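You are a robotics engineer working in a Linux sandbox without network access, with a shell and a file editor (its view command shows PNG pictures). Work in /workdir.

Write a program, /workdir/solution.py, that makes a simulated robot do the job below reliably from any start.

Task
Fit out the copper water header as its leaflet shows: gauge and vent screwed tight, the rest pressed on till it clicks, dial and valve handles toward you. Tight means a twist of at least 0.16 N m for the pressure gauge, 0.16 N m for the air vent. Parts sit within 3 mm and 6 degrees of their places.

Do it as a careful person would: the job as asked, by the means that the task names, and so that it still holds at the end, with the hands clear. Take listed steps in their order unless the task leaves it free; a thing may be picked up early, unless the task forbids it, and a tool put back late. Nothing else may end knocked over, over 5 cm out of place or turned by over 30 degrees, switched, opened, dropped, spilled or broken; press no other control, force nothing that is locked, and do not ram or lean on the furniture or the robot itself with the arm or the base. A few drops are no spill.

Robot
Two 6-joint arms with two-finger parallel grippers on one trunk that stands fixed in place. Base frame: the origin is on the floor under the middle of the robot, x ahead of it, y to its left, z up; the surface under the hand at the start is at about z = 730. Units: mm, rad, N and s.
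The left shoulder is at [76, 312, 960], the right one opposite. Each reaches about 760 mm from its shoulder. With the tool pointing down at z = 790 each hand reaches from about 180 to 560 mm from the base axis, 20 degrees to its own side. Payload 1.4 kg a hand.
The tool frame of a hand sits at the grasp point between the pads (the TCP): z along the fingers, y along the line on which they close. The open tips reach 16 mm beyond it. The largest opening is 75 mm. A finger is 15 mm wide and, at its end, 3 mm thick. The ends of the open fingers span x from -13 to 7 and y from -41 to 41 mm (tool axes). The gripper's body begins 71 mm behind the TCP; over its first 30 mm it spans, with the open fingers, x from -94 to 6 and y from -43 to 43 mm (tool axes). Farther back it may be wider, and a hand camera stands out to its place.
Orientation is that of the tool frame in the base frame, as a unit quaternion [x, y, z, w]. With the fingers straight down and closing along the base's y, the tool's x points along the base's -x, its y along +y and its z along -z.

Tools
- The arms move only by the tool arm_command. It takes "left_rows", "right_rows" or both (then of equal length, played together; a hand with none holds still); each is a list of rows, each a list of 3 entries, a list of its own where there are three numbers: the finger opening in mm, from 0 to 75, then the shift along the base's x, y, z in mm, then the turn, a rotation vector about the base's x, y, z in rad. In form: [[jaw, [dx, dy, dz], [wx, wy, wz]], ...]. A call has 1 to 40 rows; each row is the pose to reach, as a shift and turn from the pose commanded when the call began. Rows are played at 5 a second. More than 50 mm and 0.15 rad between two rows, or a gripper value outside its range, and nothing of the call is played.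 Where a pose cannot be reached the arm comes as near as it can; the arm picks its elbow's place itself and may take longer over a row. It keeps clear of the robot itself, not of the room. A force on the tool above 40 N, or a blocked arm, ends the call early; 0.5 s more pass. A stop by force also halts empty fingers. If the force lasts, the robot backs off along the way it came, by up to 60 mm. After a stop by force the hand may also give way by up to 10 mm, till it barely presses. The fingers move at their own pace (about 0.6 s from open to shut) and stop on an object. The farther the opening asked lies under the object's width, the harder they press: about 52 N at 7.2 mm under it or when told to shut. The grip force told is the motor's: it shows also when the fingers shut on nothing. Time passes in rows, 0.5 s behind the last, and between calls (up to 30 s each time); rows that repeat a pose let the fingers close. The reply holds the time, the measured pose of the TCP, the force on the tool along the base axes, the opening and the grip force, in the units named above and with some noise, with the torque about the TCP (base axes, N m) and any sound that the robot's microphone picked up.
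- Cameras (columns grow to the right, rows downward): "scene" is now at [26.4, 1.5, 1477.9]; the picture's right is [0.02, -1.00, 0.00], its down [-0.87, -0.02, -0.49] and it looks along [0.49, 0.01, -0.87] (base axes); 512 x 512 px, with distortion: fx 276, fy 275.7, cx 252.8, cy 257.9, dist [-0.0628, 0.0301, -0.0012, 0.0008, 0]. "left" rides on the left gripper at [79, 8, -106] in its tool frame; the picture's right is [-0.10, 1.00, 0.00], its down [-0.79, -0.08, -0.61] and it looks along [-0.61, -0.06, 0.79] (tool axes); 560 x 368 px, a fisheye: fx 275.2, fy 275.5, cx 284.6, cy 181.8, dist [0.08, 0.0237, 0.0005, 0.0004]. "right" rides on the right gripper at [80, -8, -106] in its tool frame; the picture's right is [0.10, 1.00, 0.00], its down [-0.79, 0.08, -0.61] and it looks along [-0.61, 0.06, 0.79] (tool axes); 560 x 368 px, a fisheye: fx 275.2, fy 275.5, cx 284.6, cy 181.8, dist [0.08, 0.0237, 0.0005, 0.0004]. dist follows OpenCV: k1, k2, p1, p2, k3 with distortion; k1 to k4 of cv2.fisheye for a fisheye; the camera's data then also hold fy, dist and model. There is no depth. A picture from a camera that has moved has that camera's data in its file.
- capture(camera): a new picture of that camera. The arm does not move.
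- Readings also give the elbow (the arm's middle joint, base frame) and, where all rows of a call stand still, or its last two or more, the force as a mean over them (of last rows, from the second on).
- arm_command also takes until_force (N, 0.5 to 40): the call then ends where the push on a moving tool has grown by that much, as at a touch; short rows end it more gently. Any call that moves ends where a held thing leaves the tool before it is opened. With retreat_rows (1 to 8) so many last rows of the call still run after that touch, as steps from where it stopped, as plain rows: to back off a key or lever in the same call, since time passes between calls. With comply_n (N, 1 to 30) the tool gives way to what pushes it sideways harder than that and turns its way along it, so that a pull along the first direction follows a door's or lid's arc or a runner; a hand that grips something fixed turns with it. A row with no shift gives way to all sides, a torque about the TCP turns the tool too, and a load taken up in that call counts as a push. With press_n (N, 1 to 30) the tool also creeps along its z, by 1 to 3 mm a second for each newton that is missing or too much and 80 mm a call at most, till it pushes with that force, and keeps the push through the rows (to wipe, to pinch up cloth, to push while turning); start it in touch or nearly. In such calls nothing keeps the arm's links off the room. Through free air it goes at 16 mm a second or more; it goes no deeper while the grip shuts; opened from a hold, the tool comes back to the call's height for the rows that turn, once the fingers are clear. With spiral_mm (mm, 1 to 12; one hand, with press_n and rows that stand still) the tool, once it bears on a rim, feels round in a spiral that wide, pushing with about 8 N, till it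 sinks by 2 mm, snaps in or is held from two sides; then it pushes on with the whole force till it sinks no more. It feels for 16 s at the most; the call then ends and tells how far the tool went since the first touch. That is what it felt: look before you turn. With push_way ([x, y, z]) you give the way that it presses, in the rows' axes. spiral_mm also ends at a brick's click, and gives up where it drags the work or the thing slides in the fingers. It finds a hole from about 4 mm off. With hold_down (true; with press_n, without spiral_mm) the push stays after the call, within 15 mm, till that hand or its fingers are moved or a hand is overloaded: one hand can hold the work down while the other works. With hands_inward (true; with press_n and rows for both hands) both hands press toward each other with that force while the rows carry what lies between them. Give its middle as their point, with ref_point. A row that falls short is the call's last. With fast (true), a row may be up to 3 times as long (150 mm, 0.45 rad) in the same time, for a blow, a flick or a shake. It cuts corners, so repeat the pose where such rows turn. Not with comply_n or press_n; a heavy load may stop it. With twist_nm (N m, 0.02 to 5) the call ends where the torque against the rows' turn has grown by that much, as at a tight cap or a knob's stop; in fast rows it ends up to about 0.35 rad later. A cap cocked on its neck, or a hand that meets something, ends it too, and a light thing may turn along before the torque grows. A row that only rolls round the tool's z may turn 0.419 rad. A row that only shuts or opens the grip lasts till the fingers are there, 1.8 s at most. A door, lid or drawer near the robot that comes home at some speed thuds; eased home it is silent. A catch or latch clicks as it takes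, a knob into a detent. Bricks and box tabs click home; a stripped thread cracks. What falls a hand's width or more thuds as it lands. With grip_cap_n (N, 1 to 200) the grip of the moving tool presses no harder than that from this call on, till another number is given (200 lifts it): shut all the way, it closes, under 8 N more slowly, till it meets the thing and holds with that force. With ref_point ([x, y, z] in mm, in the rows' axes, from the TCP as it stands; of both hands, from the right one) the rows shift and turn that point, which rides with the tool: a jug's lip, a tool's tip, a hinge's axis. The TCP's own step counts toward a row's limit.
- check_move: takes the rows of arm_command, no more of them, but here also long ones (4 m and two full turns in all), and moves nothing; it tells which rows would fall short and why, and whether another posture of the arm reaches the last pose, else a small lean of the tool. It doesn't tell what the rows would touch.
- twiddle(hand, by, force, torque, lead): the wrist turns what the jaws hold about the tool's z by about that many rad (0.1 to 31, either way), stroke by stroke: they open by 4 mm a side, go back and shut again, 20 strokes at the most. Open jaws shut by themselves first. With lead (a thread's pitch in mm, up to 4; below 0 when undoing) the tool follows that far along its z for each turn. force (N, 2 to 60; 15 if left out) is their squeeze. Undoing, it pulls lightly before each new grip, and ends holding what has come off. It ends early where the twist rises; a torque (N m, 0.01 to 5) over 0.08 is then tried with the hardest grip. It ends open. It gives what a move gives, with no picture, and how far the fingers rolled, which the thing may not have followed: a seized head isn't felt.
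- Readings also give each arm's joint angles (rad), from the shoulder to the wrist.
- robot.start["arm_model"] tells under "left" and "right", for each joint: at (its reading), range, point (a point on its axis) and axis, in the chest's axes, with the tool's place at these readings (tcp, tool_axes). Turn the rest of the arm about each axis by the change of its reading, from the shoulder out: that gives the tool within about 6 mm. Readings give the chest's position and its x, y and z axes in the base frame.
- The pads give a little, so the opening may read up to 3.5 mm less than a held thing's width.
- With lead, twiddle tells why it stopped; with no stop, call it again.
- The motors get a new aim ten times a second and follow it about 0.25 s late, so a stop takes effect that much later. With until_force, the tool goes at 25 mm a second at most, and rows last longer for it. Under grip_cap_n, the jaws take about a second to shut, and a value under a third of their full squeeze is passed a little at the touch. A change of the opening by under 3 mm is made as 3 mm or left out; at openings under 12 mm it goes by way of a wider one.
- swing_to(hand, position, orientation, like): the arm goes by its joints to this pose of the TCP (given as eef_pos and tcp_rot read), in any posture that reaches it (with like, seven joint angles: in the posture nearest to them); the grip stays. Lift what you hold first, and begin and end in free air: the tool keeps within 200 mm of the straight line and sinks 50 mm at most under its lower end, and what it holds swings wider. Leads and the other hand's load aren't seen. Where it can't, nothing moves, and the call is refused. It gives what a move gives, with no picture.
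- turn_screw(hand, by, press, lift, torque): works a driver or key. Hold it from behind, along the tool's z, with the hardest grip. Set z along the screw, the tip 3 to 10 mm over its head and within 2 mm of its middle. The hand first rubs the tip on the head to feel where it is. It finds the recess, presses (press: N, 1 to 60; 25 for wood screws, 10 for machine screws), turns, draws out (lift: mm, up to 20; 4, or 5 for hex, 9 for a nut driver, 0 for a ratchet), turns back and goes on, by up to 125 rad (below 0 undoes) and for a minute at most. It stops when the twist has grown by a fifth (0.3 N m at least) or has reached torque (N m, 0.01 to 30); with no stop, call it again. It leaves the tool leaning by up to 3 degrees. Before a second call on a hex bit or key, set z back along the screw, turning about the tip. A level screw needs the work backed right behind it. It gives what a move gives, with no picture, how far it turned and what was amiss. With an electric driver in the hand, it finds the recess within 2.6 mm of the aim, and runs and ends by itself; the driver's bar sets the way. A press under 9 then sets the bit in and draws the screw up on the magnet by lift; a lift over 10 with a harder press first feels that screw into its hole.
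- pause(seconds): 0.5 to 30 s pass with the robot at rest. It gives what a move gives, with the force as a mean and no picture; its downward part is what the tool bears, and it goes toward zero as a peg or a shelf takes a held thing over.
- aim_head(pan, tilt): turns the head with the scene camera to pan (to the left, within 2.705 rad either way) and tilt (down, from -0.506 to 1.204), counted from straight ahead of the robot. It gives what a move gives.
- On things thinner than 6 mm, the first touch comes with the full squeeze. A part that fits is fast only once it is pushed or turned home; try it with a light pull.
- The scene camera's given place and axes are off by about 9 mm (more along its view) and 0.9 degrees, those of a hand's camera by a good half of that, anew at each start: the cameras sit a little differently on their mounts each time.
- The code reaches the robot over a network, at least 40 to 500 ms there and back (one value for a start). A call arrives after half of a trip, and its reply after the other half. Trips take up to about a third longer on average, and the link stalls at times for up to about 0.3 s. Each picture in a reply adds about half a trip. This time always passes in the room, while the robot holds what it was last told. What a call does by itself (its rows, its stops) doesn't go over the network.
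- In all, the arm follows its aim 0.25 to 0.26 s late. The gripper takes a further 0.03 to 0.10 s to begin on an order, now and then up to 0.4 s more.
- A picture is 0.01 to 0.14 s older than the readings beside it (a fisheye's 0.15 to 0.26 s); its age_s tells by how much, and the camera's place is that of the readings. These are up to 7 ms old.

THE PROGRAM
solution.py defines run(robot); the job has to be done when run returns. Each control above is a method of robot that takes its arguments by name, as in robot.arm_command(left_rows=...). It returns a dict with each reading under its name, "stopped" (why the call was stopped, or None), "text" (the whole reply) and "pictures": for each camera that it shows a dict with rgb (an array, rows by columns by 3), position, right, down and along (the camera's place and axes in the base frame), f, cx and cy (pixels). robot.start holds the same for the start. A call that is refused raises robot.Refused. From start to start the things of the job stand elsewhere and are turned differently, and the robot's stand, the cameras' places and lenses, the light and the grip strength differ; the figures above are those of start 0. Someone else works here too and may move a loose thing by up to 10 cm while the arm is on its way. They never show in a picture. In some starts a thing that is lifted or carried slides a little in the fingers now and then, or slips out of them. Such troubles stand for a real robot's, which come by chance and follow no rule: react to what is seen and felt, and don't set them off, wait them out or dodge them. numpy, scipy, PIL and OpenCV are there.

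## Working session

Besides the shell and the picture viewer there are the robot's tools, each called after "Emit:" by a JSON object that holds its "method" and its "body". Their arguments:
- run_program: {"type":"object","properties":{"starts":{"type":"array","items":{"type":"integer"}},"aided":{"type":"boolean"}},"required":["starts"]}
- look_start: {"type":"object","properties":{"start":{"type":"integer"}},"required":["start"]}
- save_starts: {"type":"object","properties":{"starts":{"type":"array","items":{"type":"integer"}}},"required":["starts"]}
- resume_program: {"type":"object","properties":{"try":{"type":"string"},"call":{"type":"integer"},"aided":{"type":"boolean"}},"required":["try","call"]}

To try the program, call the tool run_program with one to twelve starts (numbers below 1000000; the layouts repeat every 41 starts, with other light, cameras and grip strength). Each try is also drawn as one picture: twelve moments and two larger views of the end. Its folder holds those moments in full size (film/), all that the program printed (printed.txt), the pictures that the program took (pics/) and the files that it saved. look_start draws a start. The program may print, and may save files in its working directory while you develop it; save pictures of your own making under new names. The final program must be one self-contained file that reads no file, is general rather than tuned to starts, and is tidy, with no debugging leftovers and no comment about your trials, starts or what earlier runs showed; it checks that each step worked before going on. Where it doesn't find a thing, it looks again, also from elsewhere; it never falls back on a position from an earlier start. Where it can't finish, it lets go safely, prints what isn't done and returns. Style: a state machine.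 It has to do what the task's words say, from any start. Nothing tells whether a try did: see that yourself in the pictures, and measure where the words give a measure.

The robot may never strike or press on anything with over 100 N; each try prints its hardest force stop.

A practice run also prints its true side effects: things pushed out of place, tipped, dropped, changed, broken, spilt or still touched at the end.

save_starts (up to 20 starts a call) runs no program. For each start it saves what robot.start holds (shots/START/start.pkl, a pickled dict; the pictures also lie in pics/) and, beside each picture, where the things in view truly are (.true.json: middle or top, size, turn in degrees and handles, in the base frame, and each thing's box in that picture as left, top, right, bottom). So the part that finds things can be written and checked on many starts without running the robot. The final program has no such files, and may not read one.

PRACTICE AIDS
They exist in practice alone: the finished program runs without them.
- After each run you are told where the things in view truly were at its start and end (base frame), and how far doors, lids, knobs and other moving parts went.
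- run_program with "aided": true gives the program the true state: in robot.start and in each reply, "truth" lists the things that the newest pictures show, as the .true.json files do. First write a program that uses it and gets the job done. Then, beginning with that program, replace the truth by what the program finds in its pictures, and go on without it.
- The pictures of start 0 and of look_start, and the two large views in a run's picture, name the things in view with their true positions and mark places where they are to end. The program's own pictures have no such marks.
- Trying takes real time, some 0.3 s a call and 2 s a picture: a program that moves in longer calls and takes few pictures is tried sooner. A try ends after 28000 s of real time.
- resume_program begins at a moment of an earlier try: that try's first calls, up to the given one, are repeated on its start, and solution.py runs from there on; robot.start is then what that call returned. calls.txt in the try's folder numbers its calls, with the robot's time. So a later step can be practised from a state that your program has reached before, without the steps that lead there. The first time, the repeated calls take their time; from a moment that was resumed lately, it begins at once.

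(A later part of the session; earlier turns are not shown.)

```bash
cd /workdir && cat src/d_camera.py src/e_classifier.py src/f_fitting.py
```

```text
# --------------------------------------------------------------------------
# Cameras
# --------------------------------------------------------------------------

class Lens:
    """Maps between pixels and directions in the camera's frame (x right, y down, z ahead)."""

    def __init__(self, picture):
        self.focal = np.array([picture["f"], picture["fy"]], np.float32)
        self.middle = np.array([picture["cx"], picture["cy"]], np.float32)
        self.dist, self.fisheye = [float(k) for k in picture["dist"]], picture["model"] == "fisheye"
        self.size = np.array(picture["rgb"].shape[1::-1])

    def _bend(self, x, y):
        k, r2 = self.dist, x * x + y * y
        if self.fisheye:
            gain = 1 + r2 * (k[0] + r2 * (k[1] + r2 * (k[2] + r2 * k[3])))
            return np.stack([x * gain, y * gain], -1)
        gain = 1 + r2 * (k[0] + r2 * (k[1] + r2 * k[4]))
        return np.stack([x * gain + 2 * k[2] * x * y + k[3] * (r2 + 2 * x * x),
                         y * gain + 2 * k[3] * x * y + k[2] * (r2 + 2 * y * y)], -1)

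    def pixels(self, points):
        x, y, z = points[..., 0], points[..., 1], points[..., 2]
        if self.fisheye:
            r = np.hypot(x, y) + 1e-9
            scale = np.arctan2(r, z) / r
        else:
            scale = 1 / np.maximum(z, 0.3 * np.hypot(x, y) + 1e-6)
        return self._bend(x * scale, y * scale) * self.focal + self.middle

    def rays(self, pixels):
        goal = (np.asarray(pixels, float) - self.middle) / self.focal
        p = goal.copy()
        for _ in range(8):
            p += 0.85 * (goal - self._bend(p[..., 0], p[..., 1]))
        if self.fisheye:
            a = np.linalg.norm(p, axis=-1, keepdims=True) + 1e-9
            return np.concatenate([p * np.sin(a) / a, np.cos(a)], -1)
        return unit(np.concatenate([p, np.ones_like(p[..., :1])], -1))

    def inside(self, pixels, margin=0):
        return ((pixels >= margin) & (pixels <= self.size - 1 - margin)).all(-1)


def stated_pose(picture):
    axes = np.array([picture["right"], picture["down"], picture["along"]], float).T
    return pose(picture["position"], Rotation.from_matrix(axes).as_matrix())
# --------------------------------------------------------------------------
# A small U-Net tells each pixel's material.  Its weights stand at the end of this file.
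# --------------------------------------------------------------------------

# Each layer's window (2 halves the picture), its inputs and its outputs.
LAYERS = [(3, 3, 12), (2, 12, 24), (3, 24, 24), (2, 24, 32), (3, 32, 32), (2, 32, 32), (3, 32, 32), (3, 32, 32),
          (3, 32, 24), (3, 24, 12), (3, 12, 16), (1, 16, MATERIALS)]


@lru_cache(None)
def network():
    data, layers = zlib.decompress(base64.b85decode("".join(WEIGHTS.split()))), []
    for window, inputs, outputs in LAYERS:
        scale, bias = np.frombuffer(data, np.float32, 2 * outputs).reshape(2, outputs)
        steps = np.frombuffer(data, np.int8, window * window * inputs * outputs, 8 * outputs)
        layers.append((steps.reshape(window, window, inputs, outputs) * scale, bias))
        data = data[8 * outputs + len(steps):]
    return layers


def features(rgb):
    r, g, b = np.moveaxis(np.log(rgb.astype(np.float32) + 10), -1, 0)
    return np.stack([(r + g + b) / 2 - 7, 3 * (r - g) - 0.5, 2 * (g - b) - 0.5], -1)


def material_shares(rgb):
    """For each pixel, the share (0 to 255) that each material has in it."""
    layers = iter(network())

    def layer(x, floor=0.0):
        weights, bias = next(layers)
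        n, (h, w) = len(weights), x.shape[:2]
        x, stride = np.pad(x, ((n // 3,), (n // 3,), (0,))), 2 if n == 2 else 1
        taps = (x[i:i + h:stride, j:j + w:stride] @ weights[i, j] for i in range(n) for j in range(n))
        return np.maximum(sum(taps) + bias, floor)

    def doubled(x):
        return x.repeat(2, 0).repeat(2, 1)

    h, w = rgb.shape[:2]
    full = layer(features(np.pad(rgb, ((8, 8 + -h % 8), (8, 8 + -w % 8), (0, 0)), "edge")))
    half = layer(layer(full))
    quarter = layer(layer(half))
    x = layer(layer(layer(quarter)))
    for skipped in (quarter, half, full):
        x = layer(doubled(x) + skipped)
    x = layer(x, -np.inf)[8:8 + h, 8:8 + w]
    x = np.exp(x - x.max(-1, keepdims=True))
    return (255 * x / x.sum(-1, keepdims=True) + 0.5).astype(np.uint8)
# --------------------------------------------------------------------------
# Fitting shapes to pictures
# --------------------------------------------------------------------------

def lookup(maps, pixels, channels):
    """Bilinear values, from 0 to 1, of 8-bit maps (rows, columns, channels) at pixels."""
    h, w = maps.shape[:2]
    u, v = np.clip(pixels[..., 0], 0, w - 1.001), np.clip(pixels[..., 1], 0, h - 1.001)
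    i, j = v.astype(int), u.astype(int)
    a, b = v - i, u - j
    return ((1 - a) * ((1 - b) * maps[i, j, channels] + b * maps[i, j + 1, channels])
            + a * ((1 - b) * maps[i + 1, j, channels] + b * maps[i + 1, j + 1, channels])) / 255


class View:
    """A picture: each pixel's share of each material, and the pose of the camera that took it.

    Riders are things that move with the camera, posed in its frame; it turns about its pivot when refined."""

    ACROSS = np.array([-2.5, -1.5, -0.4, 0.4, 1.5, 2.5])

    def __init__(self, picture, T, spread=None, pivot=(0, 0, 0)):
        self.lens, self.shares = Lens(picture), material_shares(picture["rgb"])
        self.pose, self.spread, self.pivot, self.riders = T, spread, pivot, []
        self.expect(None)

    @property
    def eye(self):
        return self.pose[:3, 3]

    @property
    def centre(self):
        return apply(self.pose, self.pivot)

    def pixels(self, points):
        return self.lens.pixels((points - self.eye) @ self.pose[:3, :3])

    def rays(self, pixels):
        return self.lens.rays(pixels) @ self.pose[:3, :3].T

    def on_level(self, pixels, z):
        rays = self.rays(pixels)
        return self.eye + rays * ((z - self.eye[2]) / np.minimum(rays[..., 2:], -1e-3))

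    def cast(self, scene, rays):
        return cast(list(scene) + [Thing(r.shape, self.pose @ r.pose) for r in self.riders], self.eye, rays)

    def expect(self, scene):
        """From now on, what this scene (or nothing) hides or explains gets no vote."""
        self._votes, self._bar = {}, (255 - self.shares[..., ROBOT]) // 5 * 2
        self._depth = np.full(self._bar.shape, 1e4, np.float16)
        if scene is not None:
            depth, material = (a.repeat(2, 0).repeat(2, 1) for a in self.render(scene, 2)[1:3])
            (h, w), kit = self._bar.shape, np.where(material > ROBOT, material, ROBOT)[..., None]
            known = np.take_along_axis(self.shares, kit[:h, :w], 2)[..., 0] * (material[:h, :w] > ROBOT)
            self._bar, self._depth = np.maximum(self._bar, known), np.minimum(depth[:h, :w] + 8, self._depth)

    def votes(self, points, materials, blur):
        """How much the picture speaks for (+) or against (-) these materials at points in the camera's frame."""
        far = np.sqrt(np.einsum("...i,...i->...", points, points))
        blur = int(np.clip(np.rint(2 * np.log2(blur * self.lens.focal[0] / far.ravel()[::7].mean())), -2, 7))
        if blur not in self._votes:
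            votes = cv2.GaussianBlur(self.shares.astype(np.int16) - self._bar[..., None], (0, 0), 2 ** (blur / 2))
            self._votes[blur] = (votes >> 1).astype(np.int8)
        pixels = self.lens.pixels(points)
        u, v = (np.clip(pixels[..., i] + 0.5, 0, self.lens.size[i] - 1).astype(int) for i in (0, 1))
        seen = (np.abs(u - pixels[..., 0]) + np.abs(v - pixels[..., 1]) < 1.5) & (far < self._depth[v, u])
        return self._votes[blur][v, u, materials] * (seen / np.float32(127)), seen, far

    def match(self, shape, poses, step, blur):
        """For many poses of a shape, the votes summed over the area (mm2) that it would show."""
        points, normals, materials = shape.surface(step)
        sums = []
        for T in np.array_split(inv(self.pose) @ poses, len(poses) * len(points) // 60000 + 1):
            R = np.swapaxes(T[:, :3, :3], 1, 2).astype(np.float32)
            p, n = points.astype(np.float32) @ R + T[:, None, :3, 3].astype(np.float32), normals.astype(np.float32) @ R
            votes, _, far = self.votes(p, materials, blur)
            sums.append((votes * np.maximum(-np.einsum("ijk,ijk->ij", p, n), 0) / far).sum(1))
        return np.concatenate(sums) * step ** 2

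    def render(self, scene, stride=1, window=None):
        """Pixels, and the depth, material and index of what the scene shows there."""
        low, high = window if window is not None else ((0, 0), self.lens.size)
        pixels = np.stack(np.meshgrid(np.arange(low[0], high[0], stride), np.arange(low[1], high[1], stride)), -1)
        seen = self.cast(scene, self.rays(pixels.reshape(-1, 2)))
        return (pixels, *(a.reshape(pixels.shape[:2]) for a in seen))

    def agreement(self, scene, thing):
        """The share of a thing's visible pixels that show its material, and the area (mm2) that they cover."""
        px = self.pixels(apply(thing.pose, thing.shape.surface(6)[0]))
        low, high = np.maximum(px.min(0) - 4, 0).astype(int), np.minimum(px.max(0) + 5, self.lens.size).astype(int)
        if (high <= low).any():
            return 0.0, 0.0
        stride = 1 + int((high - low).max() / 100)
        pixels, depth, material, index = self.render(scene, stride, (low, high))
        own = index == scene.index(thing)
        shares = self.shares[pixels[own][:, 1], pixels[own][:, 0]] / 255
        free = 1 - shares[:, ROBOT]
        area = (free * (depth[own] * stride / self.lens.focal[0]) ** 2).sum()
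        return shares[np.arange(len(shares)), material[own]].sum() / (free.sum() + 1e-6), area

    def contour(self, scene, things):
        """Where the things' materials should change: points, owners, pixels, normals and the materials across."""
        points, tangents, owners = [], [], []
        for i, thing in enumerate(things):
            eye = apply(inv(thing.pose), self.eye)
            pixel = np.linalg.norm(thing.shape.centres - eye, axis=1).mean() / self.lens.focal[0]
            p, t = thing.shape.outline(eye, (2 + thing.shape.radius / 150) * pixel)
            points.append(apply(thing.pose, p))
            tangents.append(t @ thing.pose[:3, :3].T)
            owners.append(np.full(len(p), i))
        points, tangents, owners = map(np.concatenate, (points, tangents, owners))
        k = np.flatnonzero(self.lens.inside(self.pixels(points), 4))
        k = k[self.cast(scene, unit(points[k] - self.eye))[0] > np.linalg.norm(points[k] - self.eye, axis=1) - 1.5]
        pixels = self.pixels(points[k])
        normals = unit(self.pixels(points[k] + 0.2 * tangents[k]) - pixels)[:, ::-1] * [1, -1]
        across = pixels[:, None] + normals[:, None] * self.ACROSS[:, None]
        labels = self.cast(scene, self.rays(across.reshape(-1, 2)))[1].reshape(len(k), len(self.ACROSS))
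        keep = labels[:, 2] != labels[:, 3]
        return points[k[keep]], owners[k[keep]], pixels[keep], normals[keep], labels[keep]

    def edges(self, pixels, normals, labels, reach):
        """How far along their normals the picture has the contour points' edges, and how surely."""
        steps = np.arange(-reach - 2.5, reach + 3)
        line = pixels[:, None] + normals[:, None] * steps[:, None]
        own = np.where(labels[:, 2] >= 0, labels[:, 2], labels[:, 3])
        robot = lookup(self.shares, line, ROBOT) * (labels != ROBOT).all(1)[:, None]

        def share(label):
            material = np.where(label >= 0, label, own)[:, None]
            value = lookup(self.shares, line, material)
            return np.where(label[:, None] >= 0, value + robot * (material == BLACK), np.clip(1 - robot - value, 0, 1))

        profile = [share(labels[:, k]) for k in range(6)]
        shifts = np.arange(-reach, reach + 1)
        both = [sum(profile[k][:, k:k + len(shifts)] for k in half) / 3 for half in ((0, 1, 2), (3, 4, 5))]
        score = both[0] * both[1] * self.lens.inside(line[:, 2:2 + len(shifts)], 2)
        best = np.argmax(score * np.exp(-0.5 * (shifts / (1.2 * reach)) ** 2), 1)
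        rows = np.arange(len(pixels))
        near = rows[:, None], best[:, None] + np.arange(1, 5)
        before, after = profile[2][near], profile[3][near]
        thick = (labels[:, 1] == labels[:, 2]) & (labels[:, 3] == labels[:, 4])
        ramp = before / (before + after + 1e-6)
        offset = shifts[best] + np.where(thick, ramp.sum(1) - 2, ramp[:, 1:3].sum(1) - 1)
        return offset, np.clip(2 * score[rows, best] - 0.5, 0, 1) * np.where(thick, 1, 0.4)


def support(view, scene, thing):
    """The share of a thing's visible contour that lies on an edge of the picture, and that contour's length."""
    _, _, pixels, normals, labels = view.contour(scene, [thing])
    offset, sure = view.edges(pixels, normals, labels, 2)
    clear = (labels[:, 1] == labels[:, 2]) & (labels[:, 3] == labels[:, 4]) & (labels != ROBOT).all(1)
    clear &= lookup(view.shares, pixels, ROBOT) < 0.2
    return (np.minimum(2 * sure, 1) * (np.abs(offset) < 1.5))[clear].sum() / (clear.sum() + 1), clear.sum()


def refine(views, scene, free, reaches=(5, 3, 2, 2), expected=None):
    """Moves the free things and views till the contours lie on the pictures' edges; gives their new spreads.

    Each is drawn toward its expected pose (the present one, if left out) as its spread says."""
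    expected = expected or [f.pose for f in free]
    prior = block_diag(*(np.linalg.inv(f.spread) for f in free))
    for reach in reaches:
        rows, offsets, weights = [], [], []
        for view in views:
            things = [t for t in scene if t in free or (view in free and t.spread is not None)]
            points, owners, pixels, normals, labels = view.contour(scene, things)
            offset, sure = view.edges(pixels, normals, labels, reach)
            slope = np.stack([((view.pixels(points + 0.1 * e) - pixels) * normals).sum(1) / 0.1 for e in np.eye(3)], 1)
            J = np.zeros((len(points), len(free), 6))
            for i, f in enumerate(free):
                if f is view or f in things:
                    sign = -1 if f is view else (owners == things.index(f))[:, None]
                    J[:, i] = sign * np.hstack([slope, np.cross(points - f.centre, slope)])
            rows.append(J.reshape(len(points), len(prior)))
            offsets.append(offset)
            weights.append(sure)
        J, r, w = map(np.concatenate, (rows, offsets, weights))
        off = np.concatenate([difference(f.pose, T, apply(T @ inv(f.pose), f.centre)) for f, T in zip(free, expected)])
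        step = np.zeros(len(prior))
        for scale in (reach, reach / 2, max(reach / 4, 0.7), max(reach / 6, 0.5)):
            weighted = J.T * (0.5 * w / (1 + ((r - J @ step) / scale) ** 2) ** 2)
            information = weighted @ J + prior
            step = np.linalg.solve(information, weighted @ r - prior @ off)
        for f, move in zip(free, step.reshape(-1, 6)):
            f.pose = nudge(move[:3], move[3:], f.centre) @ f.pose
    spread = np.linalg.inv(information)
    return [spread[i:i + 6, i:i + 6] for i in range(0, len(prior), 6)]


def search(score, T, centre, spread, count=160, rounds=5, pull=0.0):
    """Cross-entropy search round the pose T: the pose with the best score(poses, round), and that score."""
    rng, root = np.random.default_rng(0), np.linalg.cholesky(spread)
    best = mean = np.zeros(6)
    shape = np.eye(6)
    for k in range(rounds):
        tries = np.vstack([best, mean, mean + rng.normal(size=(count, 6)) @ shape.T])
        moves = tries @ root.T
        poses = nudge(moves[:, :3], moves[:, 3:], centre) @ T
        values = score(poses, k) - pull * (tries ** 2).sum(1)
        elite = tries[np.argsort(-values)[:max(8, count // 10)]]
        best, mean = elite[0], elite.mean(0)
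        shape = np.linalg.cholesky(0.7 * np.cov(elite.T) + 0.3 * shape @ shape.T)
    return poses[values.argmax()], values.max()
```

```bash
cd /workdir && cat src/g_kinematics.py
```

```text
# --------------------------------------------------------------------------
# The arms: kinematics, their bulk, and paths that keep it clear of the room.
# --------------------------------------------------------------------------

SIGN = {"left": 1, "right": -1}
JOINT_LOW = np.array([-2.583, -1.536, 0.035, -1.536, 0.035, -2.059])
JOINT_HIGH = np.array([3.019, 2.059, 3.054, 1.536, 3.107, 2.059])
UPPER_ARM, FOREARM, FOREARM_KINK = 264.0, np.hypot(245, 60), np.arctan2(60, 245)
WRIST_LINK, HAND_LENGTH, HAND_OFFSET = 74.0, 166.3, 44.0
OPEN = 75.0
CAMERA = np.array([79.0, 0, -106])


def shoulder(side):
    return np.array([60.0, 300.0 * SIGN[side], 960.0])


def links(side, q, stand=np.eye(4)):
    """Frames of the six links and of the tool; q may hold many postures."""
    s, q = SIGN[side], np.asarray(q, float)
    base = stand @ pose(shoulder(side)) @ spin(EZ, -s * q[..., 0])
    upper = base @ pose([20, 0, 0]) @ spin(EY, q[..., 1])
    fore = upper @ pose([0, 0, UPPER_ARM]) @ spin(EY, q[..., 2] - np.pi / 2)
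    wrist = fore @ pose([245, 0, 60]) @ spin(EY, q[..., 3])
    swivel = wrist @ pose([WRIST_LINK, 0, 0]) @ spin(EZ, s * (q[..., 4] - np.pi / 2))
    roll = swivel @ spin(EX, -s * q[..., 5])
    tool = roll @ pose([HAND_LENGTH, 0, -HAND_OFFSET], np.array([-EZ, EY, EX]).T)
    return base, upper, fore, wrist, swivel, roll, tool


def forward(side, q):
    return links(side, q)[-1]


def inverse(side, T, offsets=0):
    """Postures for tool poses, and the room (rad) that each leaves to the nearest limit."""
    s = SIGN[side]
    x, y, z = T[..., :3, 0], T[..., :3, 1], T[..., :3, 2]
    w = T[..., :3, 3] - HAND_LENGTH * z - HAND_OFFSET * x - shoulder(side)
    azimuth = heading(w)
    cos, sin = np.cos(azimuth), np.sin(azimuth)
    pitch = np.arctan2(-z[..., 2], z[..., 0] * cos + z[..., 1] * sin)
    pitch = np.where(pitch < -2, pitch + 2 * np.pi, pitch)
    swivel = np.arcsin(np.clip(z[..., 1] * cos - z[..., 0] * sin, -1, 1))
    out = np.hypot(w[..., 0], w[..., 1]) - 20 - WRIST_LINK * np.cos(pitch)
    up = w[..., 2] + WRIST_LINK * np.sin(pitch)
    span = np.hypot(out, up)
    bend = np.arccos(np.clip((span ** 2 - UPPER_ARM ** 2 - FOREARM ** 2) / (2 * UPPER_ARM * FOREARM), -1, 1))
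    lean = np.arctan2(out, up) - np.arctan2(FOREARM * np.sin(bend), UPPER_ARM + FOREARM * np.cos(bend))
    top = np.stack([np.sin(pitch) * cos, np.sin(pitch) * sin, np.cos(pitch)], -1)
    roll = np.arctan2((top * y).sum(-1), -(top * x).sum(-1))
    elbow = bend + FOREARM_KINK
    q = np.stack([-s * azimuth, lean, elbow, pitch - lean - elbow + np.pi / 2, np.pi / 2 + s * swivel, -s * roll], -1)
    q = q - offsets
    room = np.minimum(q - JOINT_LOW, JOINT_HIGH - q).min(-1)
    room = np.minimum(room, (UPPER_ARM + FOREARM - span) / 150)
    return q, np.minimum(room, 1.25 - np.abs(swivel))


def tool_axes(azimuth, tilt, roll=0.0):
    """The fingers lean by tilt from straight down toward azimuth; with no roll the camera is underneath."""
    down = pose(R=np.diag([-1.0, 1, -1]))
    return spin(EZ, azimuth) @ spin(EY, -np.asarray(tilt)) @ down @ spin(EZ, roll)


class Arm:
    """An arm's true geometry, learnt from its camera: a Kalman filter over what the readings leave out.

    The errors are the shoulder's shift and turn, lasting joint offsets, and the joints' play."""

    LASTING = np.concatenate([[12, 12, 3], np.array([0.4, 0.6, 1.2, 0.5, 1.0, 1.2, 1.5, 1.3, 3.0]) * DEG])
    PLAY = np.array([0.16, 0.12, 0.2, 0.25, 0.2, 0.2]) * DEG

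    def __init__(self, side):
        self.side = side
        self.error, self.spread = np.zeros(18), np.diag(np.concatenate([self.LASTING, self.PLAY]) ** 2)

    def _base(self, error):
        return nudge(error[:3], error[3:6], shoulder(self.side))

    def frames(self, q, error=None):
        error = self.error if error is None else error
        return links(self.side, q + error[6:12] + error[12:], self._base(error))

    def tool(self, q):
        return self.frames(q)[-1]

    def solve(self, T):
        """The joint readings at which the tool truly has these poses, and their room to the limits."""
        return inverse(self.side, inv(self._base(self.error)) @ T, self.error[6:12] + self.error[12:])

    def moved(self, way):
        """The play is partly forgotten when the joints have gone so far."""
        keep = np.concatenate([np.ones(12), np.full(6, max(1 - 20 * way, 0.8) * np.exp(-way / 0.4))])
        self.error = self.error * keep
        self.spread = self.spread * np.outer(keep, keep)
        self.spread[12:, 12:] += np.diag(self.PLAY ** 2 * (1 - keep[12:] ** 2))

    def slope(self, q):
        """How the tool shifts and turns with each error."""
        T = self.tool(q)
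        return np.stack([difference(self.frames(q, self.error + 1e-4 * e)[-1], T, T[:3, 3]) / 1e-4
                         for e in np.eye(18)], 1)

    def doubt(self, q):
        J = self.slope(q)
        return J @ self.spread @ J.T

    def learn(self, q, seen, spread):
        """Take in that the tool is at seen, with this spread; no picture is trusted beyond its own flaws."""
        J, T = self.slope(q), self.tool(q)
        doubt = J @ self.spread @ J.T
        news = np.linalg.inv(spread) - np.linalg.inv(doubt)
        news = news @ np.linalg.inv(np.eye(6) + spread_of(0.5, 0.2 * DEG) @ news)
        gain = self.spread @ J.T @ np.linalg.inv(doubt)
        self.error = self.error + gain @ difference(seen, T, T[:3, 3])
        self.spread = self.spread - gain @ (doubt - np.linalg.inv(np.linalg.inv(doubt) + news)) @ gain.T


# A finger, level by level along the tool's z: its thickness, and how far back it reaches along x.
FINGER_Z = np.array([-59.2, -47.2, -39.2, -31.2, -21.2, -12.2, 2.8, 8.8, 12.8, 14.8])
FINGER_THICK = np.array([24.2, 22.7, 19.1, 15.8, 11.5, 7.7, 4.8, 3.7, 3.0, 2.4])
FINGER_BACK = np.array([-62.0, -51.6, -43.5, -35.8, -30.5, -24.6, -14.9, -9.5, -5.9, -3.9])
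FINGER_FRONT, FINGER_TIP = 7.3, 15.5


@lru_cache(8)
def finger_shape(opening):
    """Both fingers, in the tool's frame."""
    levels = [[[FINGER_FRONT, 0, z], [FINGER_FRONT, thick, z], [back, 0, z], [back, thick / 2, z]]
              for z, thick, back in zip(FINGER_Z, FINGER_THICK, FINGER_BACK)]
    return Shape([Block((np.array(a + b) + [0, opening / 2, 0]) * [1, s, 1], ROBOT)
                  for a, b in zip(levels, levels[1:]) for s in (1, -1)])


@lru_cache(32)
def hand_balls(opening):
    """Balls (x, y, z in the tool's frame, and radius) that cover the hand."""
    balls = []
    for z, r in ((14, 1.4), (9, 1.9), (3, 2.4), (-5, 3), (-14, 4), (-25, 4), (-37, 5), (-52, 7)):
        back, thick = (np.interp(z, FINGER_Z, a) for a in (FINGER_BACK, FINGER_THICK))
        for share in np.linspace(0, 1, 2 + int((-back) / 18)):
            x, outer = back + r + share * (FINGER_FRONT - back - 2 * r), max(thick * (1 + share) / 2 - r, r)
            balls += [[x, s * (opening / 2 + outer), z, r] for s in (1, -1)]
    balls += [[x, s * (opening / 2 + 12), -64, 13] for x in (-84, -64, -44, -24, -5) for s in (1, -1)]
    balls += [[x, y, -80, 20] for x in (-78, -56, -34, -12) for y in (-26, 0, 26)]
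    balls += [[-44, 0, z, 34] for z in (-110, -140, -175)]
    balls += [[x, 0, -124, 12] for x in (0, 20, 40, 60)] + [[85, y, -116, 20] for y in (-8, 8)]
    return np.array(balls, float)


LINK_BALLS = {1: np.array([[0, 0, z, 52] for z in (130, 200, 264)], float),
              2: np.array([[x, 0, 55, 48] for x in (0, 60, 120, 180, 245)], float),
              3: np.array([[35, 0, 0, 42], [66, 0, 50, 46], [66, 0, 72, 46]], float)}


def body_gap(side, q, opening):
    """How far the hand stays outside the zone that the robot keeps free round its plate, arm bases and upper arm."""
    frames, balls = links(side, q), hand_balls(round(opening))
    balls = balls[(balls[:, 3] > 10) | (np.arange(len(balls)) % 4 < 2)]
    p, r = apply(frames[-1], balls[:, :3]), balls[:, 3] - 10 * (balls[:, 0] > 10)
    plate = np.hypot(np.maximum(np.maximum(p[..., 0] - 178, np.abs(p[..., 1]) - 450), 0),
                     np.maximum(np.abs(p[..., 2] - 828) - 38, 0))
    bases = np.hypot(np.maximum(np.hypot(p[..., 0] - 60, np.abs(p[..., 1]) - 300) - 75, 0),
                     np.maximum(p[..., 2] - 1000, 0) * (p[..., 1] * SIGN[side] > 0))
    p = apply(inv(frames[1]), p)
    upper = np.linalg.norm(p - EZ * np.clip(p[..., 2:], 0, UPPER_ARM), axis=-1) - 60
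    return (np.minimum(np.minimum(plate, bases), upper) - r).min(-1)


class Room:
    """What an arm has to keep clear of: the bench, the robot itself and some things."""

    REACH = 30.0

    def __init__(self, things, bench=None):
        self.solids, self.bench = [], bench
        for thing in things:
            for solid in thing.shape.solids:
                points = solid.corners if isinstance(solid, Block) else solid.outline(EX * 1e4, 6)[0]
                points = apply(thing.pose, points)
                self.solids.append((solid, inv(thing.pose).astype(np.float32), points.min(0), points.max(0)))

    def gaps(self, centres, radii):
        """The free space between balls and the things, up to REACH."""
        points = centres.reshape(-1, 3).astype(np.float32)
        r = np.broadcast_to(radii, centres.shape[:-1]).ravel().astype(np.float32)
        gap = np.full(len(r), self.REACH, np.float32)
        x, y, z = np.ascontiguousarray(points.T)
        bottom, wide = z - r - self.REACH, r + self.REACH
        for solid, back, low, high in self.solids:
            near = np.flatnonzero(bottom < high[2])
            for c, lo, hi in ((y, low[1], high[1]), (x, low[0], high[0])):
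                near = near[np.abs(c[near] - np.float32((lo + hi) / 2)) < np.float32((hi - lo) / 2) + wide[near]]
            if len(near):
                gap[near] = np.minimum(gap[near], solid.distance(apply(back, points[near])) - r[near])
        return gap.reshape(centres.shape[:-1])

    def clearance(self, arm, q, opening, load=np.empty((0, 4))):
        """The least gap between the room and the arm in postures q; load: balls that the hand carries.

        Bulky parts are known less well and count as nearer; the fingertips may come close to the bench."""
        frames = arm.frames(q)
        balls = [(frames[-1], np.vstack([hand_balls(round(opening)), load]))]
        balls += [(frames[i], b) for i, b in LINK_BALLS.items()]
        centres = np.concatenate([apply(T, b[:, :3]) for T, b in balls], -2)
        radii = np.concatenate([b[:, 3] for _, b in balls])
        above = centres[..., 2] - BENCH_Z - radii
        above = above + 4 * ((radii < 2.5) & (above > 1.5))
        gap = (np.minimum(self.gaps(centres, radii), above) - np.where(radii > 10, 3, 0)).min(-1)
        if len(load) and self.bench is not None:
            gap = np.minimum(gap, self.inset(frames[-1][..., :3, 3]) + 15)
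        body = body_gap(arm.side, q, opening)
        return np.minimum(gap, body + np.clip(3 * body, 0, 10))

    def inset(self, points):
        """How far inside the bench's edges the points lie."""
        p = apply(inv(self.bench), points)[..., :2]
        return np.minimum(p - BENCH_LOW, BENCH_HIGH - p).min(-1)


def between(side, q0, q1, spacing):
    """Postures from q0 (left out) to q1 such that the hand goes about spacing mm from one to the next."""
    T = forward(side, np.linspace(q0, q1, 9))
    way = np.linalg.norm(np.diff(T[:, :3, 3], axis=0), axis=1).max()
    swing = np.linalg.norm(rotvec_of(inv(T[:-1]) @ T[1:]), axis=1).max()
    return np.linspace(q0, q1, 2 + int(8 * max(way, 310 * swing) / spacing))[1:]


def plan_path(arm, room, q0, q1, opening, load=np.empty((0, 4)), margin=18.0):
    """Postures to pass from q0 to q1, or None.  Near its ends the path may be as tight as they are."""
    ends = np.array([q0, q1])
    tight, places = room.clearance(arm, ends, opening, load), arm.tool(ends)

    def free(a, b):
        qs = between(arm.side, a, b, 18)
        T = arm.tool(qs)[:, None]
        away = np.linalg.norm(T[..., :3, 3] - places[:, :3, 3], axis=-1)
        away = away + 60 * np.linalg.norm(rotvec_of(inv(places) @ T), axis=-1)
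        need = np.minimum((tight - 2 + 0.15 * away).min(1), margin)
        return (room.clearance(arm, qs, opening, load) >= need).all()

    if free(q0, q1):
        return [q1]
    rng = np.random.default_rng(1)
    lifted = [arm.solve(raised(places, up) @ pose([0, 0, -back]))
              for up, back in ((50, 0), (0, 60), (60, 50), (120, 0), (100, 100), (0, 140), (180, 60))]
    near = np.vstack([q[ok > 0.02] for q, ok in lifted])
    share = rng.random((500, 1))
    wide = q0 * share + q1 * (1 - share) + rng.normal(size=(500, 6)) * [0.25, 0.35, 0.35, 0.35, 0.25, 0.3]
    wide[:, 1] -= 0.25
    back, ok = arm.solve(arm.tool(wide))
    vias = np.vstack([near, wide[(ok > 0.04) & (np.abs(back - wide).max(1) < 0.01)]])
    vias = vias[room.clearance(arm, vias, opening, load) > margin]
    weight = np.array([2.0, 2.0, 1.6, 1.0, 0.8, 0.6])

    def length(a, b):
        return np.linalg.norm((a - b) * weight, axis=-1)

    starts, goals = [], []
    for via in vias[np.argsort(length(vias, q0) + length(vias, q1))][:90]:
        leaves, arrives = free(q0, via), free(via, q1)
        if leaves and arrives:
            return [via, q1]
        pairs = [(via, b) for b in goals[:4]] if leaves else [(a, via) for a in starts[:4]] if arrives else []
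        for a, b in pairs:
            if free(a, b):
                return [a, b, q1]
        starts += [via] * bool(leaves)
        goals += [via] * bool(arrives)
    return None
```

```bash
cd /workdir && cat src/h_grasps.py src/i_hands.py
```

```text
# --------------------------------------------------------------------------
# Grasps, and the hand-overs by way of the bench that bring a part to its place.
# --------------------------------------------------------------------------

def circle(count):
    return np.arange(count) * 2 * np.pi / count


def lying(height, roll=0.0):
    """A part on its side, with its axis along x at this height."""
    return pose([0, 0, height]) @ spin(EY, np.pi / 2) @ spin(EZ, roll)


class Kind:
    """A kind of part: its shape, how it rests, and the tool's poses in its frame that hold it.

    A hold is (frame, azimuths, width, pad): the pad's point (x, z) goes to the frame's origin, and the
    fingers close across the frame's z.  Plain holds serve for all; makeshifts only fetch a part.
    The entry is how far above its place the part first meets what takes it."""

    def __init__(self, name, shape, length, entry, rests, holds, makeshifts):
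        self.name, self.shape, self.entry = name, shape, entry
        self.threaded, self.round = name in ("vent", "gauge"), name in ("vent", "cap", "pipe")
        self.twins = spin(EZ, circle(32 if self.round else 1))
        self.middle = np.array([0, 0, length / 2])
        self.rests = np.array([pose(-apply(T, self.middle) * [1, 1, 0]) @ T for T in [np.eye(4)] + rests])
        points, found = shape.surface(1.5)[0].astype(np.float32), []
        for plain, group in ((True, holds), (False, makeshifts)):
            for frame, azimuths, width, (x, z) in group:
                for G in frame @ tool_axes(*grid(azimuths, circle(48 if plain else 96))) @ pose([-x, 0, -z]):
                    contact = self._contact(apply(inv(G).astype(np.float32), points), width)
                    if contact > (10 if plain else 6):
                        found.append((G, width, plain, 4 / contact + (0 if plain else 1 + max(z - 9, 0) / 2)))
        self.grasps, self.widths, self.plain, self.flaws = map(np.array, zip(*found))

    @staticmethod
    def _contact(points, width):
        """The length along which the pads bear on the part, or 0 if anything else is in their way."""
        x, y, z = points[:, 0], np.abs(points[:, 1]), points[:, 2]
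        inset = np.minimum(np.minimum(FINGER_TIP - z, FINGER_FRONT - x), x - np.interp(z, FINGER_Z, FINGER_BACK))
        bearing = points[(inset > 0) & (y > width / 2 - 1.5) & (z > -12)]
        if len(bearing) < 6 or z.min() < -54 or (y[inset > -2] > width / 2 + 0.5).any():
            return 0.0
        return np.hypot(np.ptp(bearing[:, 0]), np.ptp(bearing[:, 2]))

    def load(self, grasp):
        """Balls in the tool's frame that cover the part."""
        points = apply(inv(grasp), self.shape.surface(8)[0])
        return np.column_stack([points, np.full(len(points), 0.5)])

    def awkwardness(self, grasps):
        """What it costs to set the part on with these grasps: the hand is to be steep and to see its lower end."""
        lean = angle_between(grasps[:, :3, 2], -EZ)
        sight = angle_between(apply(grasps, CAMERA) - self.middle, EZ)
        costs = lean ** 2 / 2 + 6 * (lean > 49 * DEG) + 2.5 * np.maximum(45 * DEG - sight, 0)
        return np.where((sight > 24 * DEG) & (lean < 80 * DEG), costs, np.inf)

    def turned(self, rest, count):
        """A rest in so many headings, or in one if they are all alike."""
        return spin(EZ, circle(1 if self.round and abs(rest[2, 2]) > 0.9 else count)) @ rest


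@lru_cache(None)
def kind_of(name):
    def at(height, axis=EZ):
        return pose([0, 0, height], frame_along(axis, EZ if axis is EX else EX))

    def inverted(length):
        return pose([0, 0, length]) @ spin(EY, np.pi)

    deep, tip, shallow, edge = (-2.0, -2.0), (1.7, 8.5), (1.7, 10.5), (1.7, 12.0)
    one = [0.0]
    if name == "valve":
        ends = pose([0, 0, 32]) @ spin(EX, np.pi / 2)
        return Kind(name, valve_shape(RED), 64, 21, [lying(13, 67.5 * DEG), lying(13, -67.5 * DEG), inverted(64)],
                    [(at(5), circle(16), 26, tip), (at(58.5), circle(16), 26, tip), (at(55), circle(16), 26, deep)],
                    [(at(z), circle(32), 26, pad) for z in (4, 60) for pad in (shallow, edge)]
                    + [(ends, one, 64, pad) for pad in (tip, (1.7, 14.0), (1.7, 18.0))])
    if name == "cap":
        return Kind(name, cap_shape(), 30, 21, [lying(13), inverted(30)], [(at(z), one, 26, tip) for z in (15, 19)],
                    [(at(z), one, 26, pad) for z in (15, 24) for pad in (tip, edge)])
    if name == "pipe":
        return Kind(name, pipe_shape(RED), 90, 22, [lying(7.7)],
                    [(at(z), one, 15.5, pad) for z in (60, 76) for pad in (shallow, deep)],
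                    [(at(z), one, 15.5, edge) for z in (15, 45, 75)])
    if name == "vent":
        return Kind(name, vent_shape(), 72, 10, [lying(16)], [(at(46), one, 31.8, pad) for pad in ((1.7, 6.0), deep)],
                    [(at(z), one, 31.8, pad) for z in (33, 54) for pad in (tip, shallow)]
                    + [(at(z), one, 20.5, pad) for z in (10, 14) for pad in (tip, shallow)])
    case, faces = pose([0, 0, 51], frame_along(EX, EZ)), [np.pi / 2, -np.pi / 2]
    return Kind(name, gauge_shape(), 75, 10, [lying(11), lying(11, np.pi)],
                [(at(51), [0, np.pi], 47.8, pad) for pad in (shallow, (0.0, 5.0))] + [(at(57), faces, 22, (0.0, 2.0))],
                [(case, circle(32), 47.8, pad) for pad in (shallow, (1.7, 15.0), (1.7, 19.0))]
                + [(at(51), faces, 22, (1.7, z)) for z in (10, 25)]
                + [(at(z), circle(16), 20.5, pad) for z in (11, 16) for pad in (tip, shallow)])


def jaw_for(width, snug=False):
    """The opening with which the fingers pass over a part."""
    return min(width + (7 if snug else 13), OPEN)


def tool_costs(arm, room, T, jaw, lift=30, slack=0.0):
    """What it costs to stand at the tool poses T and to rise from them by lift; inf where it can't be done."""
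    costs = np.full(len(T), np.inf)
    lowest = apply(T, [[85, 0, -116], [-78, 0, -80]])[..., 2].min(-1)
    k = np.flatnonzero((T[:, 2, 2] < 0.2 + slack / 20) & (np.abs(T[:, 2, 1]) < 0.6) & (lowest > BENCH_Z + 23 - slack))
    (q, ok), (high, ok_high) = arm.solve(T[k]), arm.solve(raised(T[k], lift))
    ok = np.minimum(ok, ok_high) + slack / 100
    good = (ok > 0.025) & (np.abs(q - high).max(-1) < 1)
    k, q, high, ok = k[good], q[good], high[good], ok[good]
    for some in np.array_split(np.arange(len(k)), len(k) // 1500 + 1) if len(k) else ():
        gap = room.clearance(arm, q[some], jaw) + slack
        near = (gap > 0.5) & (T[k[some], 0, 3] < 400)
        gap[near] = np.minimum(gap[near], 10 * (body_gap(arm.side, high[some[near]], jaw) + slack))
        costs[k[some]] = np.where(gap > 0.5, 4 / (np.abs(gap) + 0.5) + 0.05 / ok[some], np.inf)
    return costs + 4 * np.abs(T[:, 2, 1])


def hold_costs(arm, room, kind, poses, grasps, jaws, lift=30, slack=0.0):
    """For the part at each pose and each grasp: the cost, and the tool's pose (a round part offers many)."""
    T = (poses[:, None] @ kind.twins)[:, :, None] @ grasps
    costs = np.full(T.shape[:3], np.inf)
    for jaw in set(jaws):
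        k = jaws == jaw
        costs[:, :, k] = tool_costs(arm, room, T[:, :, k].reshape(-1, 4, 4), jaw, lift, slack).reshape(-1, T.shape[1], k.sum())
    best = costs.argmin(1)
    return costs.min(1), np.take_along_axis(T, best[:, None, :, None, None], 1)[:, 0]


def kind_costs(arm, room, kind, poses, chosen, lift=30, snug=False):
    """hold_costs for some of the kind's own grasps, with their flaws."""
    jaws = np.array([jaw_for(width, snug) for width in kind.widths[chosen]])
    costs, tools = hold_costs(arm, room, kind, poses, kind.grasps[chosen], jaws, lift)
    return costs + kind.flaws[chosen] + 2 * snug, tools


class Route:
    """The carries that bring a part to its place, by way of rests on the bench where need be.

    With no place to go to yet (an errand), the part has to be put down on a steady rest."""

    def __init__(self, arms, room, kind, place, spots, errand=False):
        self.arms, self.room, self.kind, self.place, self.spots, self.errand = arms, room, kind, place, spots, errand
        rests = np.vstack([kind.turned(rest, 16) for rest in kind.rests if rest[2, 2] > -0.9])
        self.rests = (pose(spots)[:, None] @ rests).reshape(-1, 4, 4)
        upright = self.rests[:, 2, 2] > 0.9
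        self.tolls = 1.5 + 1.0 * (kind.round & ~upright)
        self.shaky = upright & (kind.name not in ("valve", "cap"))
        self.table = {side: np.full((len(self.rests), len(kind.grasps)), np.nan, np.float32) for side in arms}
        awkward = np.where(kind.plain, kind.awkwardness(kind.grasps), np.inf)
        usable, self.finals, self.levels = np.isfinite(awkward), {}, []
        for side, arm in arms.items():
            self.finals[side] = awkward.copy()
            self.finals[side][usable] += kind_costs(arm, room, kind, place[None], usable, kind.entry + 24)[0][0]

    def _costs(self, side, rows, columns):
        """The table of each rest's cost for each grasp, worked out as far as it is asked for."""
        rows, columns, table = np.flatnonzero(rows), np.flatnonzero(columns), self.table[side]
        unknown = np.isnan(table[np.ix_(rows, columns)])
        rows, columns = rows[unknown.any(1)], columns[unknown.any(0)]
        count = min(len(rows), len(rows) * len(columns) * len(self.kind.twins) // 40000 + 1)
        for some in np.array_split(rows, count) if len(rows) else ():
            table[np.ix_(some, columns)] = kind_costs(self.arms[side], self.room, self.kind, self.rests[some], columns)[0]
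        return np.nan_to_num(table, nan=np.inf, posinf=np.inf)

    def _remaining(self, depth):
        """For each rest, the cost of going on from it with at most so many more put-downs."""
        while len(self.levels) <= depth:
            ahead = dict(self.finals)
            for side in self.arms if self.levels else ():
                onward = self._costs(side, np.isfinite(self.levels[-1]), self.kind.plain) + self.levels[-1][:, None]
                ahead[side] = np.minimum(ahead[side], onward.min(0))
            self.levels.append(self.tolls + np.min(
                [(self._costs(s, self.tolls > 0, np.isfinite(ahead[s])) + ahead[s]).min(1) for s in self.arms], 0))
        return np.where(self.errand & self.shaky, np.inf, self.levels[depth])

    def first(self, picks):
        """Given each arm's cost of each grasp: the best route's cost, and the arm and grasp that begin it."""
        totals = {side: picks[side] + (np.inf if self.errand else self.finals[side]) for side in self.arms}
        for depth in range(3 if len(self.rests) else 0):
            if min(t.min() for t in totals.values()) < (5, 9, np.inf)[depth]:
                break
            left = self._remaining(depth)
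            for side in self.arms:
                onward = self._costs(side, np.isfinite(left), np.isfinite(picks[side])) + left[:, None]
                totals[side] = np.minimum(totals[side], picks[side] + onward.min(0))
        side = min(totals, key=lambda s: totals[s].min())
        return totals[side].min(), side, totals[side].argmin()

    def goal(self, side, grasp, jaw, may_set_on):
        """Where the part, as it is held now, goes next: its pose there, and whether that is its place."""
        def costs_at(poses, lift=30):
            costs, tools = hold_costs(self.arms[side], self.room, self.kind, poses, grasp[None], np.array([jaw]), lift, 2)
            return costs[:, 0], tools[:, 0] @ inv(grasp)

        options = []
        if may_set_on and not self.errand:
            costs, poses = costs_at(self.place[None], self.kind.entry + 24)
            options.append((costs[0] + self.kind.awkwardness(grasp[None])[0], poses[0], True))
        if len(self.rests) and (self.levels or not options or not np.isfinite(options[0][0])):
            costs, poses = costs_at(self.rests)
            costs = costs + np.minimum(self._remaining(max(len(self.levels) - 1, 0)), 30 + 9 * self.shaky)
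            options.append((costs.min(), poses[costs.argmin()], False))
            # If it fits no rest, it is laid down as flat as the hand can bring it.
            T = tool_axes(*grid(circle(12), np.arange(-30, 91, 15) * DEG)) @ inv(grasp)
            T = pose(-apply(T, self.kind.middle) * [1, 1, 0]) @ T
            T = pose(np.outer(-apply(T, self.kind.shape.surface(4)[0])[..., 2].min(1), EZ)) @ T
            T = (pose(self.spots)[:, None] @ T).reshape(-1, 4, 4)
            costs = tool_costs(self.arms[side], self.room, T @ grasp, jaw) + 40 + (apply(T, self.kind.middle)[:, 2] - BENCH_Z)
            options.append((costs.min(), T[costs.argmin()], False))
        cost, goal, final = min(options, key=lambda option: option[0], default=(np.inf, None, False))
        return (goal, final) if np.isfinite(cost) else (None, False)


def turning_tool(centre, azimuth, lean):
    """The tool with which a threaded part is turned, its pads at centre."""
    return pose(centre) @ tool_axes(azimuth, lean) @ pose([0, 0, -2])


def stroke_range(arm, room, centre, jaw):
    """The cost, the tool's lean and its first and last azimuth for the best clockwise strokes round an upright axis."""
    azimuths, best = heading(centre - shoulder(arm.side)) + np.arange(120, -121, -4) * DEG, (np.inf, 0, 0, 0)
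    for lean in np.arange(0, 57, 7) * DEG:
        q, ok = arm.solve(turning_tool(centre, azimuths, lean))
        ok = np.minimum(ok, arm.solve(turning_tool(centre + 8 * EZ, azimuths, lean))[1])
        good = np.concatenate([[0], (ok > 0.06) & (room.clearance(arm, q, jaw) > 4), [0]])
        for first, end in np.flatnonzero(np.diff(good)).reshape(-1, 2):
            span = azimuths[first] - azimuths[end - 1]
            if span > 91 * DEG:
                wanted = (184 if span > 183 * DEG else 92) * DEG
                middle = (azimuths[first] + azimuths[end - 1]) / 2
                best = min(best, (np.pi / wanted + 3 * lean - 0.3 * span, lean, middle + wanted / 2, middle - wanted / 2))
    return best
# --------------------------------------------------------------------------
# A hand: its moves, its grip and its camera.
# --------------------------------------------------------------------------

PARKED = np.array([-1.65, -0.1, 1.75, 1.3, np.pi / 2, 0.0])
NO_LOAD = np.empty((0, 4))


class Trouble(Exception):
    """A step didn't work out; the text tells how."""


class Hand:
    """Poses here are true ones, as far as the arm's geometry is known, unless they are called readings."""

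    def __init__(self, robot, side):
        self.robot, self.side, self.arm = robot, side, Arm(side)
        self.q = self.part = self.grasp = self.taken = None
        self.clicked, self.sure = False, 0.0
        self.read(robot.start)
        self.aim, self.jaw = self.reading, min(self.width, OPEN)
        mount = inv(self.reading) @ stated_pose(robot.start["pictures"][side])
        self.fingers = Thing(finger_shape(self.width), inv(mount), spread_of(4.5, 0.4 * DEG))

    def read(self, reply):
        side, before = self.side, self.q
        axes = forward(side, np.delete(reply[side + "_joint angles"], 2))[:3, :3]
        self.reading = pose(reply[side + "_eef_pos"], axes)
        self.q = inverse(side, self.reading)[0]
        self.width = reply[side + "_grip_width"]
        self.force, self.moment = np.array(reply[side + "_force"]), np.array(reply[side + "_moment"])
        self.clicked |= any(sound in str(reply.get("heard")) for sound in ("snap", "click"))
        if before is not None:
            self.arm.moved(np.abs(self.q - before).max())

    @property
    def tool(self):
        return self.arm.tool(self.q)

    @property
    def mount(self):
        return inv(self.fingers.pose)

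    @property
    def load(self):
        return self.part.kind.load(self.grasp) if self.part else NO_LOAD

    def play(self, readings, **options):
        """Sends the tool through these pose readings; tells whether it got to the last one without a stop."""
        readings = np.vstack([line(a, b, 46, 0.14) for a, b in zip([self.aim, *readings], readings)])
        while len(readings):
            moves = difference(readings[:40], self.aim, self.aim[:3, 3])
            count = max(1, int(np.cumprod(np.linalg.norm(moves[:, 3:], axis=1) < 2.6).sum()))
            rows = [[float(self.jaw), m[:3].tolist(), m[3:].tolist()] for m in moves[:count]]
            reply = self.robot.arm_command(**{self.side + "_rows": rows}, **options)
            self.read(reply)
            stopped = reply["stopped"] or any("out of reach" in key for key in reply)
            self.aim, readings = self.reading if stopped else readings[count - 1], readings[count:]
            if self.part and self.jaw == 0 and self.width < 6:
                raise Trouble("the %s slipped out of the fingers" % self.part.name)
            if stopped:
                return False
        return True

    def push(self, move, centre=None):
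        """Moves the aim by a [shift, turn], wherever the tool has got to."""
        centre = self.aim[:3, 3] if centre is None else centre + self.reading[:3, 3] - self.tool[:3, 3]
        return self.play(np.array([nudge(move[:3], move[3:], centre) @ self.aim] * 2))

    def relax(self):
        self.play(np.array([*line(self.aim, self.reading, 8, 0.05), self.reading]))

    def readings_for(self, poses):
        q, room = self.arm.solve(poses)
        if room.min() < -0.01:
            raise Trouble("a pose is out of the %s arm's reach" % self.side)
        return forward(self.side, q)

    def glide(self, goal, step=12.0):
        """Goes straight to a pose, so many mm a row; the aim keeps its lead over the friction."""
        readings = self.readings_for(np.array([*line(self.tool, goal, step, step / 200), goal]))
        lead = difference(self.aim, self.reading, self.reading[:3, 3])
        readings[:, :3, 3] += np.clip(lead[:3], -4, 4)
        readings[:, :3, :3] = turn(np.clip(lead[3:], -0.02, 0.02)) @ readings[:, :3, :3]
        if not self.play(readings):
            raise Trouble("the %s hand was stopped" % self.side)

    def settle(self, goal, tolerance=0.5):
        """Pulls the aim past the joints' friction till the readings put the tool at the goal."""
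        for _ in range(4):
            move = difference(goal, self.tool, self.tool[:3, 3])
            lead = np.linalg.norm(self.aim[:3, 3] + move[:3] - self.reading[:3, 3])
            if np.linalg.norm(move[:3]) < tolerance or lead > 7:
                break
            self.push(move)

    def sink(self, steps):
        """Lowers the aim by these steps, and holds the tool on its plumb line meanwhile."""
        start = self.tool
        for step in steps:
            drift = difference(start, self.tool, self.tool[:3, 3])
            if not self.push(np.array([*np.clip(0.8 * drift[:2], -1.2, 1.2), -step, *(0.5 * drift[3:])])):
                raise Trouble("the %s hand was stopped" % self.side)

    def dither(self, radius):
        """Rubs the tool round in a widening spiral and comes back to its middle."""
        share = np.sqrt(np.arange(1, 25) / 24)
        shifts = radius * share[:, None] * (turn(np.outer(6 * np.pi * share, EZ)) @ EX)
        if not self.play(np.array([*(pose(shifts) @ self.aim), self.aim])):
            raise Trouble("the %s hand was stopped" % self.side)

    def stroke(self, poses, torque=None):
        """Runs through the poses of a stroke; tells whether it ended before the torque had grown by so much."""
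        whole = self.play(self.readings_for(poses)[[*range(len(poses)), -1]], **({"twist_nm": torque} if torque else {}))
        if not (whole or torque):
            raise Trouble("the %s hand was stopped" % self.side)
        return whole

    def drop(self, room):
        """How far the tool can sink with its load."""
        depths = np.arange(2, 300, 2)
        q, ok = self.arm.solve(pose(np.outer(-depths, EZ)) @ self.tool)
        return 2 * np.cumprod((ok > 0) & (room.clearance(self.arm, q, self.width, self.load) > 1)).sum()

    def travel(self, room, goal, jaw=None):
        """Goes to a posture, or a pose, by a free way, and sets the opening on it."""
        q = goal if goal.ndim == 1 else inverse(self.side, self.readings_for(goal))[0]
        jaw = self.jaw if jaw is None else jaw
        opening = self.width if self.part else max(jaw, self.jaw)
        for margin in (18, 9, 4):
            corners = plan_path(self.arm, room, self.q, q, opening, self.load, margin)
            if corners:
                break
        else:
            raise Trouble("no free way was found for the %s arm" % self.side)
        legs = [between(self.side, a, b, 36) for a, b in zip([self.q] + corners, corners)]
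        self.jaw = jaw
        if not self.play(forward(self.side, np.vstack(legs + [q] * 2))):
            raise Trouble("the %s arm was stopped on its way" % self.side)

    def way_out(self, room, start, jaw):
        """The best straight way, up to 45 mm long, on which the open fingers leave a pose or come to it."""
        back, steps = -start[:3, 2], np.array([7, 15, 28, 45])
        ways = unit(np.array([back + EZ, back, EZ, back + start[:3, 0], EZ + start[:3, 0] / 2, EZ - start[:3, 0] / 2]))
        q, ok = self.arm.solve(pose(ways[:, None] * steps[:, None]) @ start)
        gaps = np.minimum.accumulate(np.where(ok > 0.01, room.clearance(self.arm, q, jaw), -99), 1)[:, 2:]
        way, length = np.unravel_index(np.argmax(np.minimum(gaps, 3) + [0, 1.5]), gaps.shape)
        return ways[way] * steps[2 + length], gaps[way, length]

    def grip(self, jaw):
        self.jaw = jaw
        self.play(np.array([self.aim] * 2))

    def view(self):
        """A new picture at the pose that the readings give it; open fingers tell how the camera sits."""
        view = View(self.robot.capture(camera=self.side)["pictures"][self.side], np.eye(4))
        fingers = self.fingers
        fingers.shape = finger_shape(round(self.width, 1))
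        if not self.part and self.width > 55 and fingers.spread[0, 0] > 0.02:
            reaches = (24, 16, 10, 6, 3, 2, 2) if fingers.spread[0, 0] > 4 else (3, 2)
            fingers.spread = refine([view], [fingers], [fingers], reaches)[0] + spread_of(0.1, 0.03 * DEG)
        view.pose, view.spread, view.pivot = self.tool @ self.mount, self.arm.doubt(self.q), fingers.pose[:3, 3]
        view.riders = [Thing(fingers.shape, fingers.pose)]
        if self.part:
            view.riders.append(Thing(self.part.shape, fingers.pose @ inv(self.grasp)))
        return view
```

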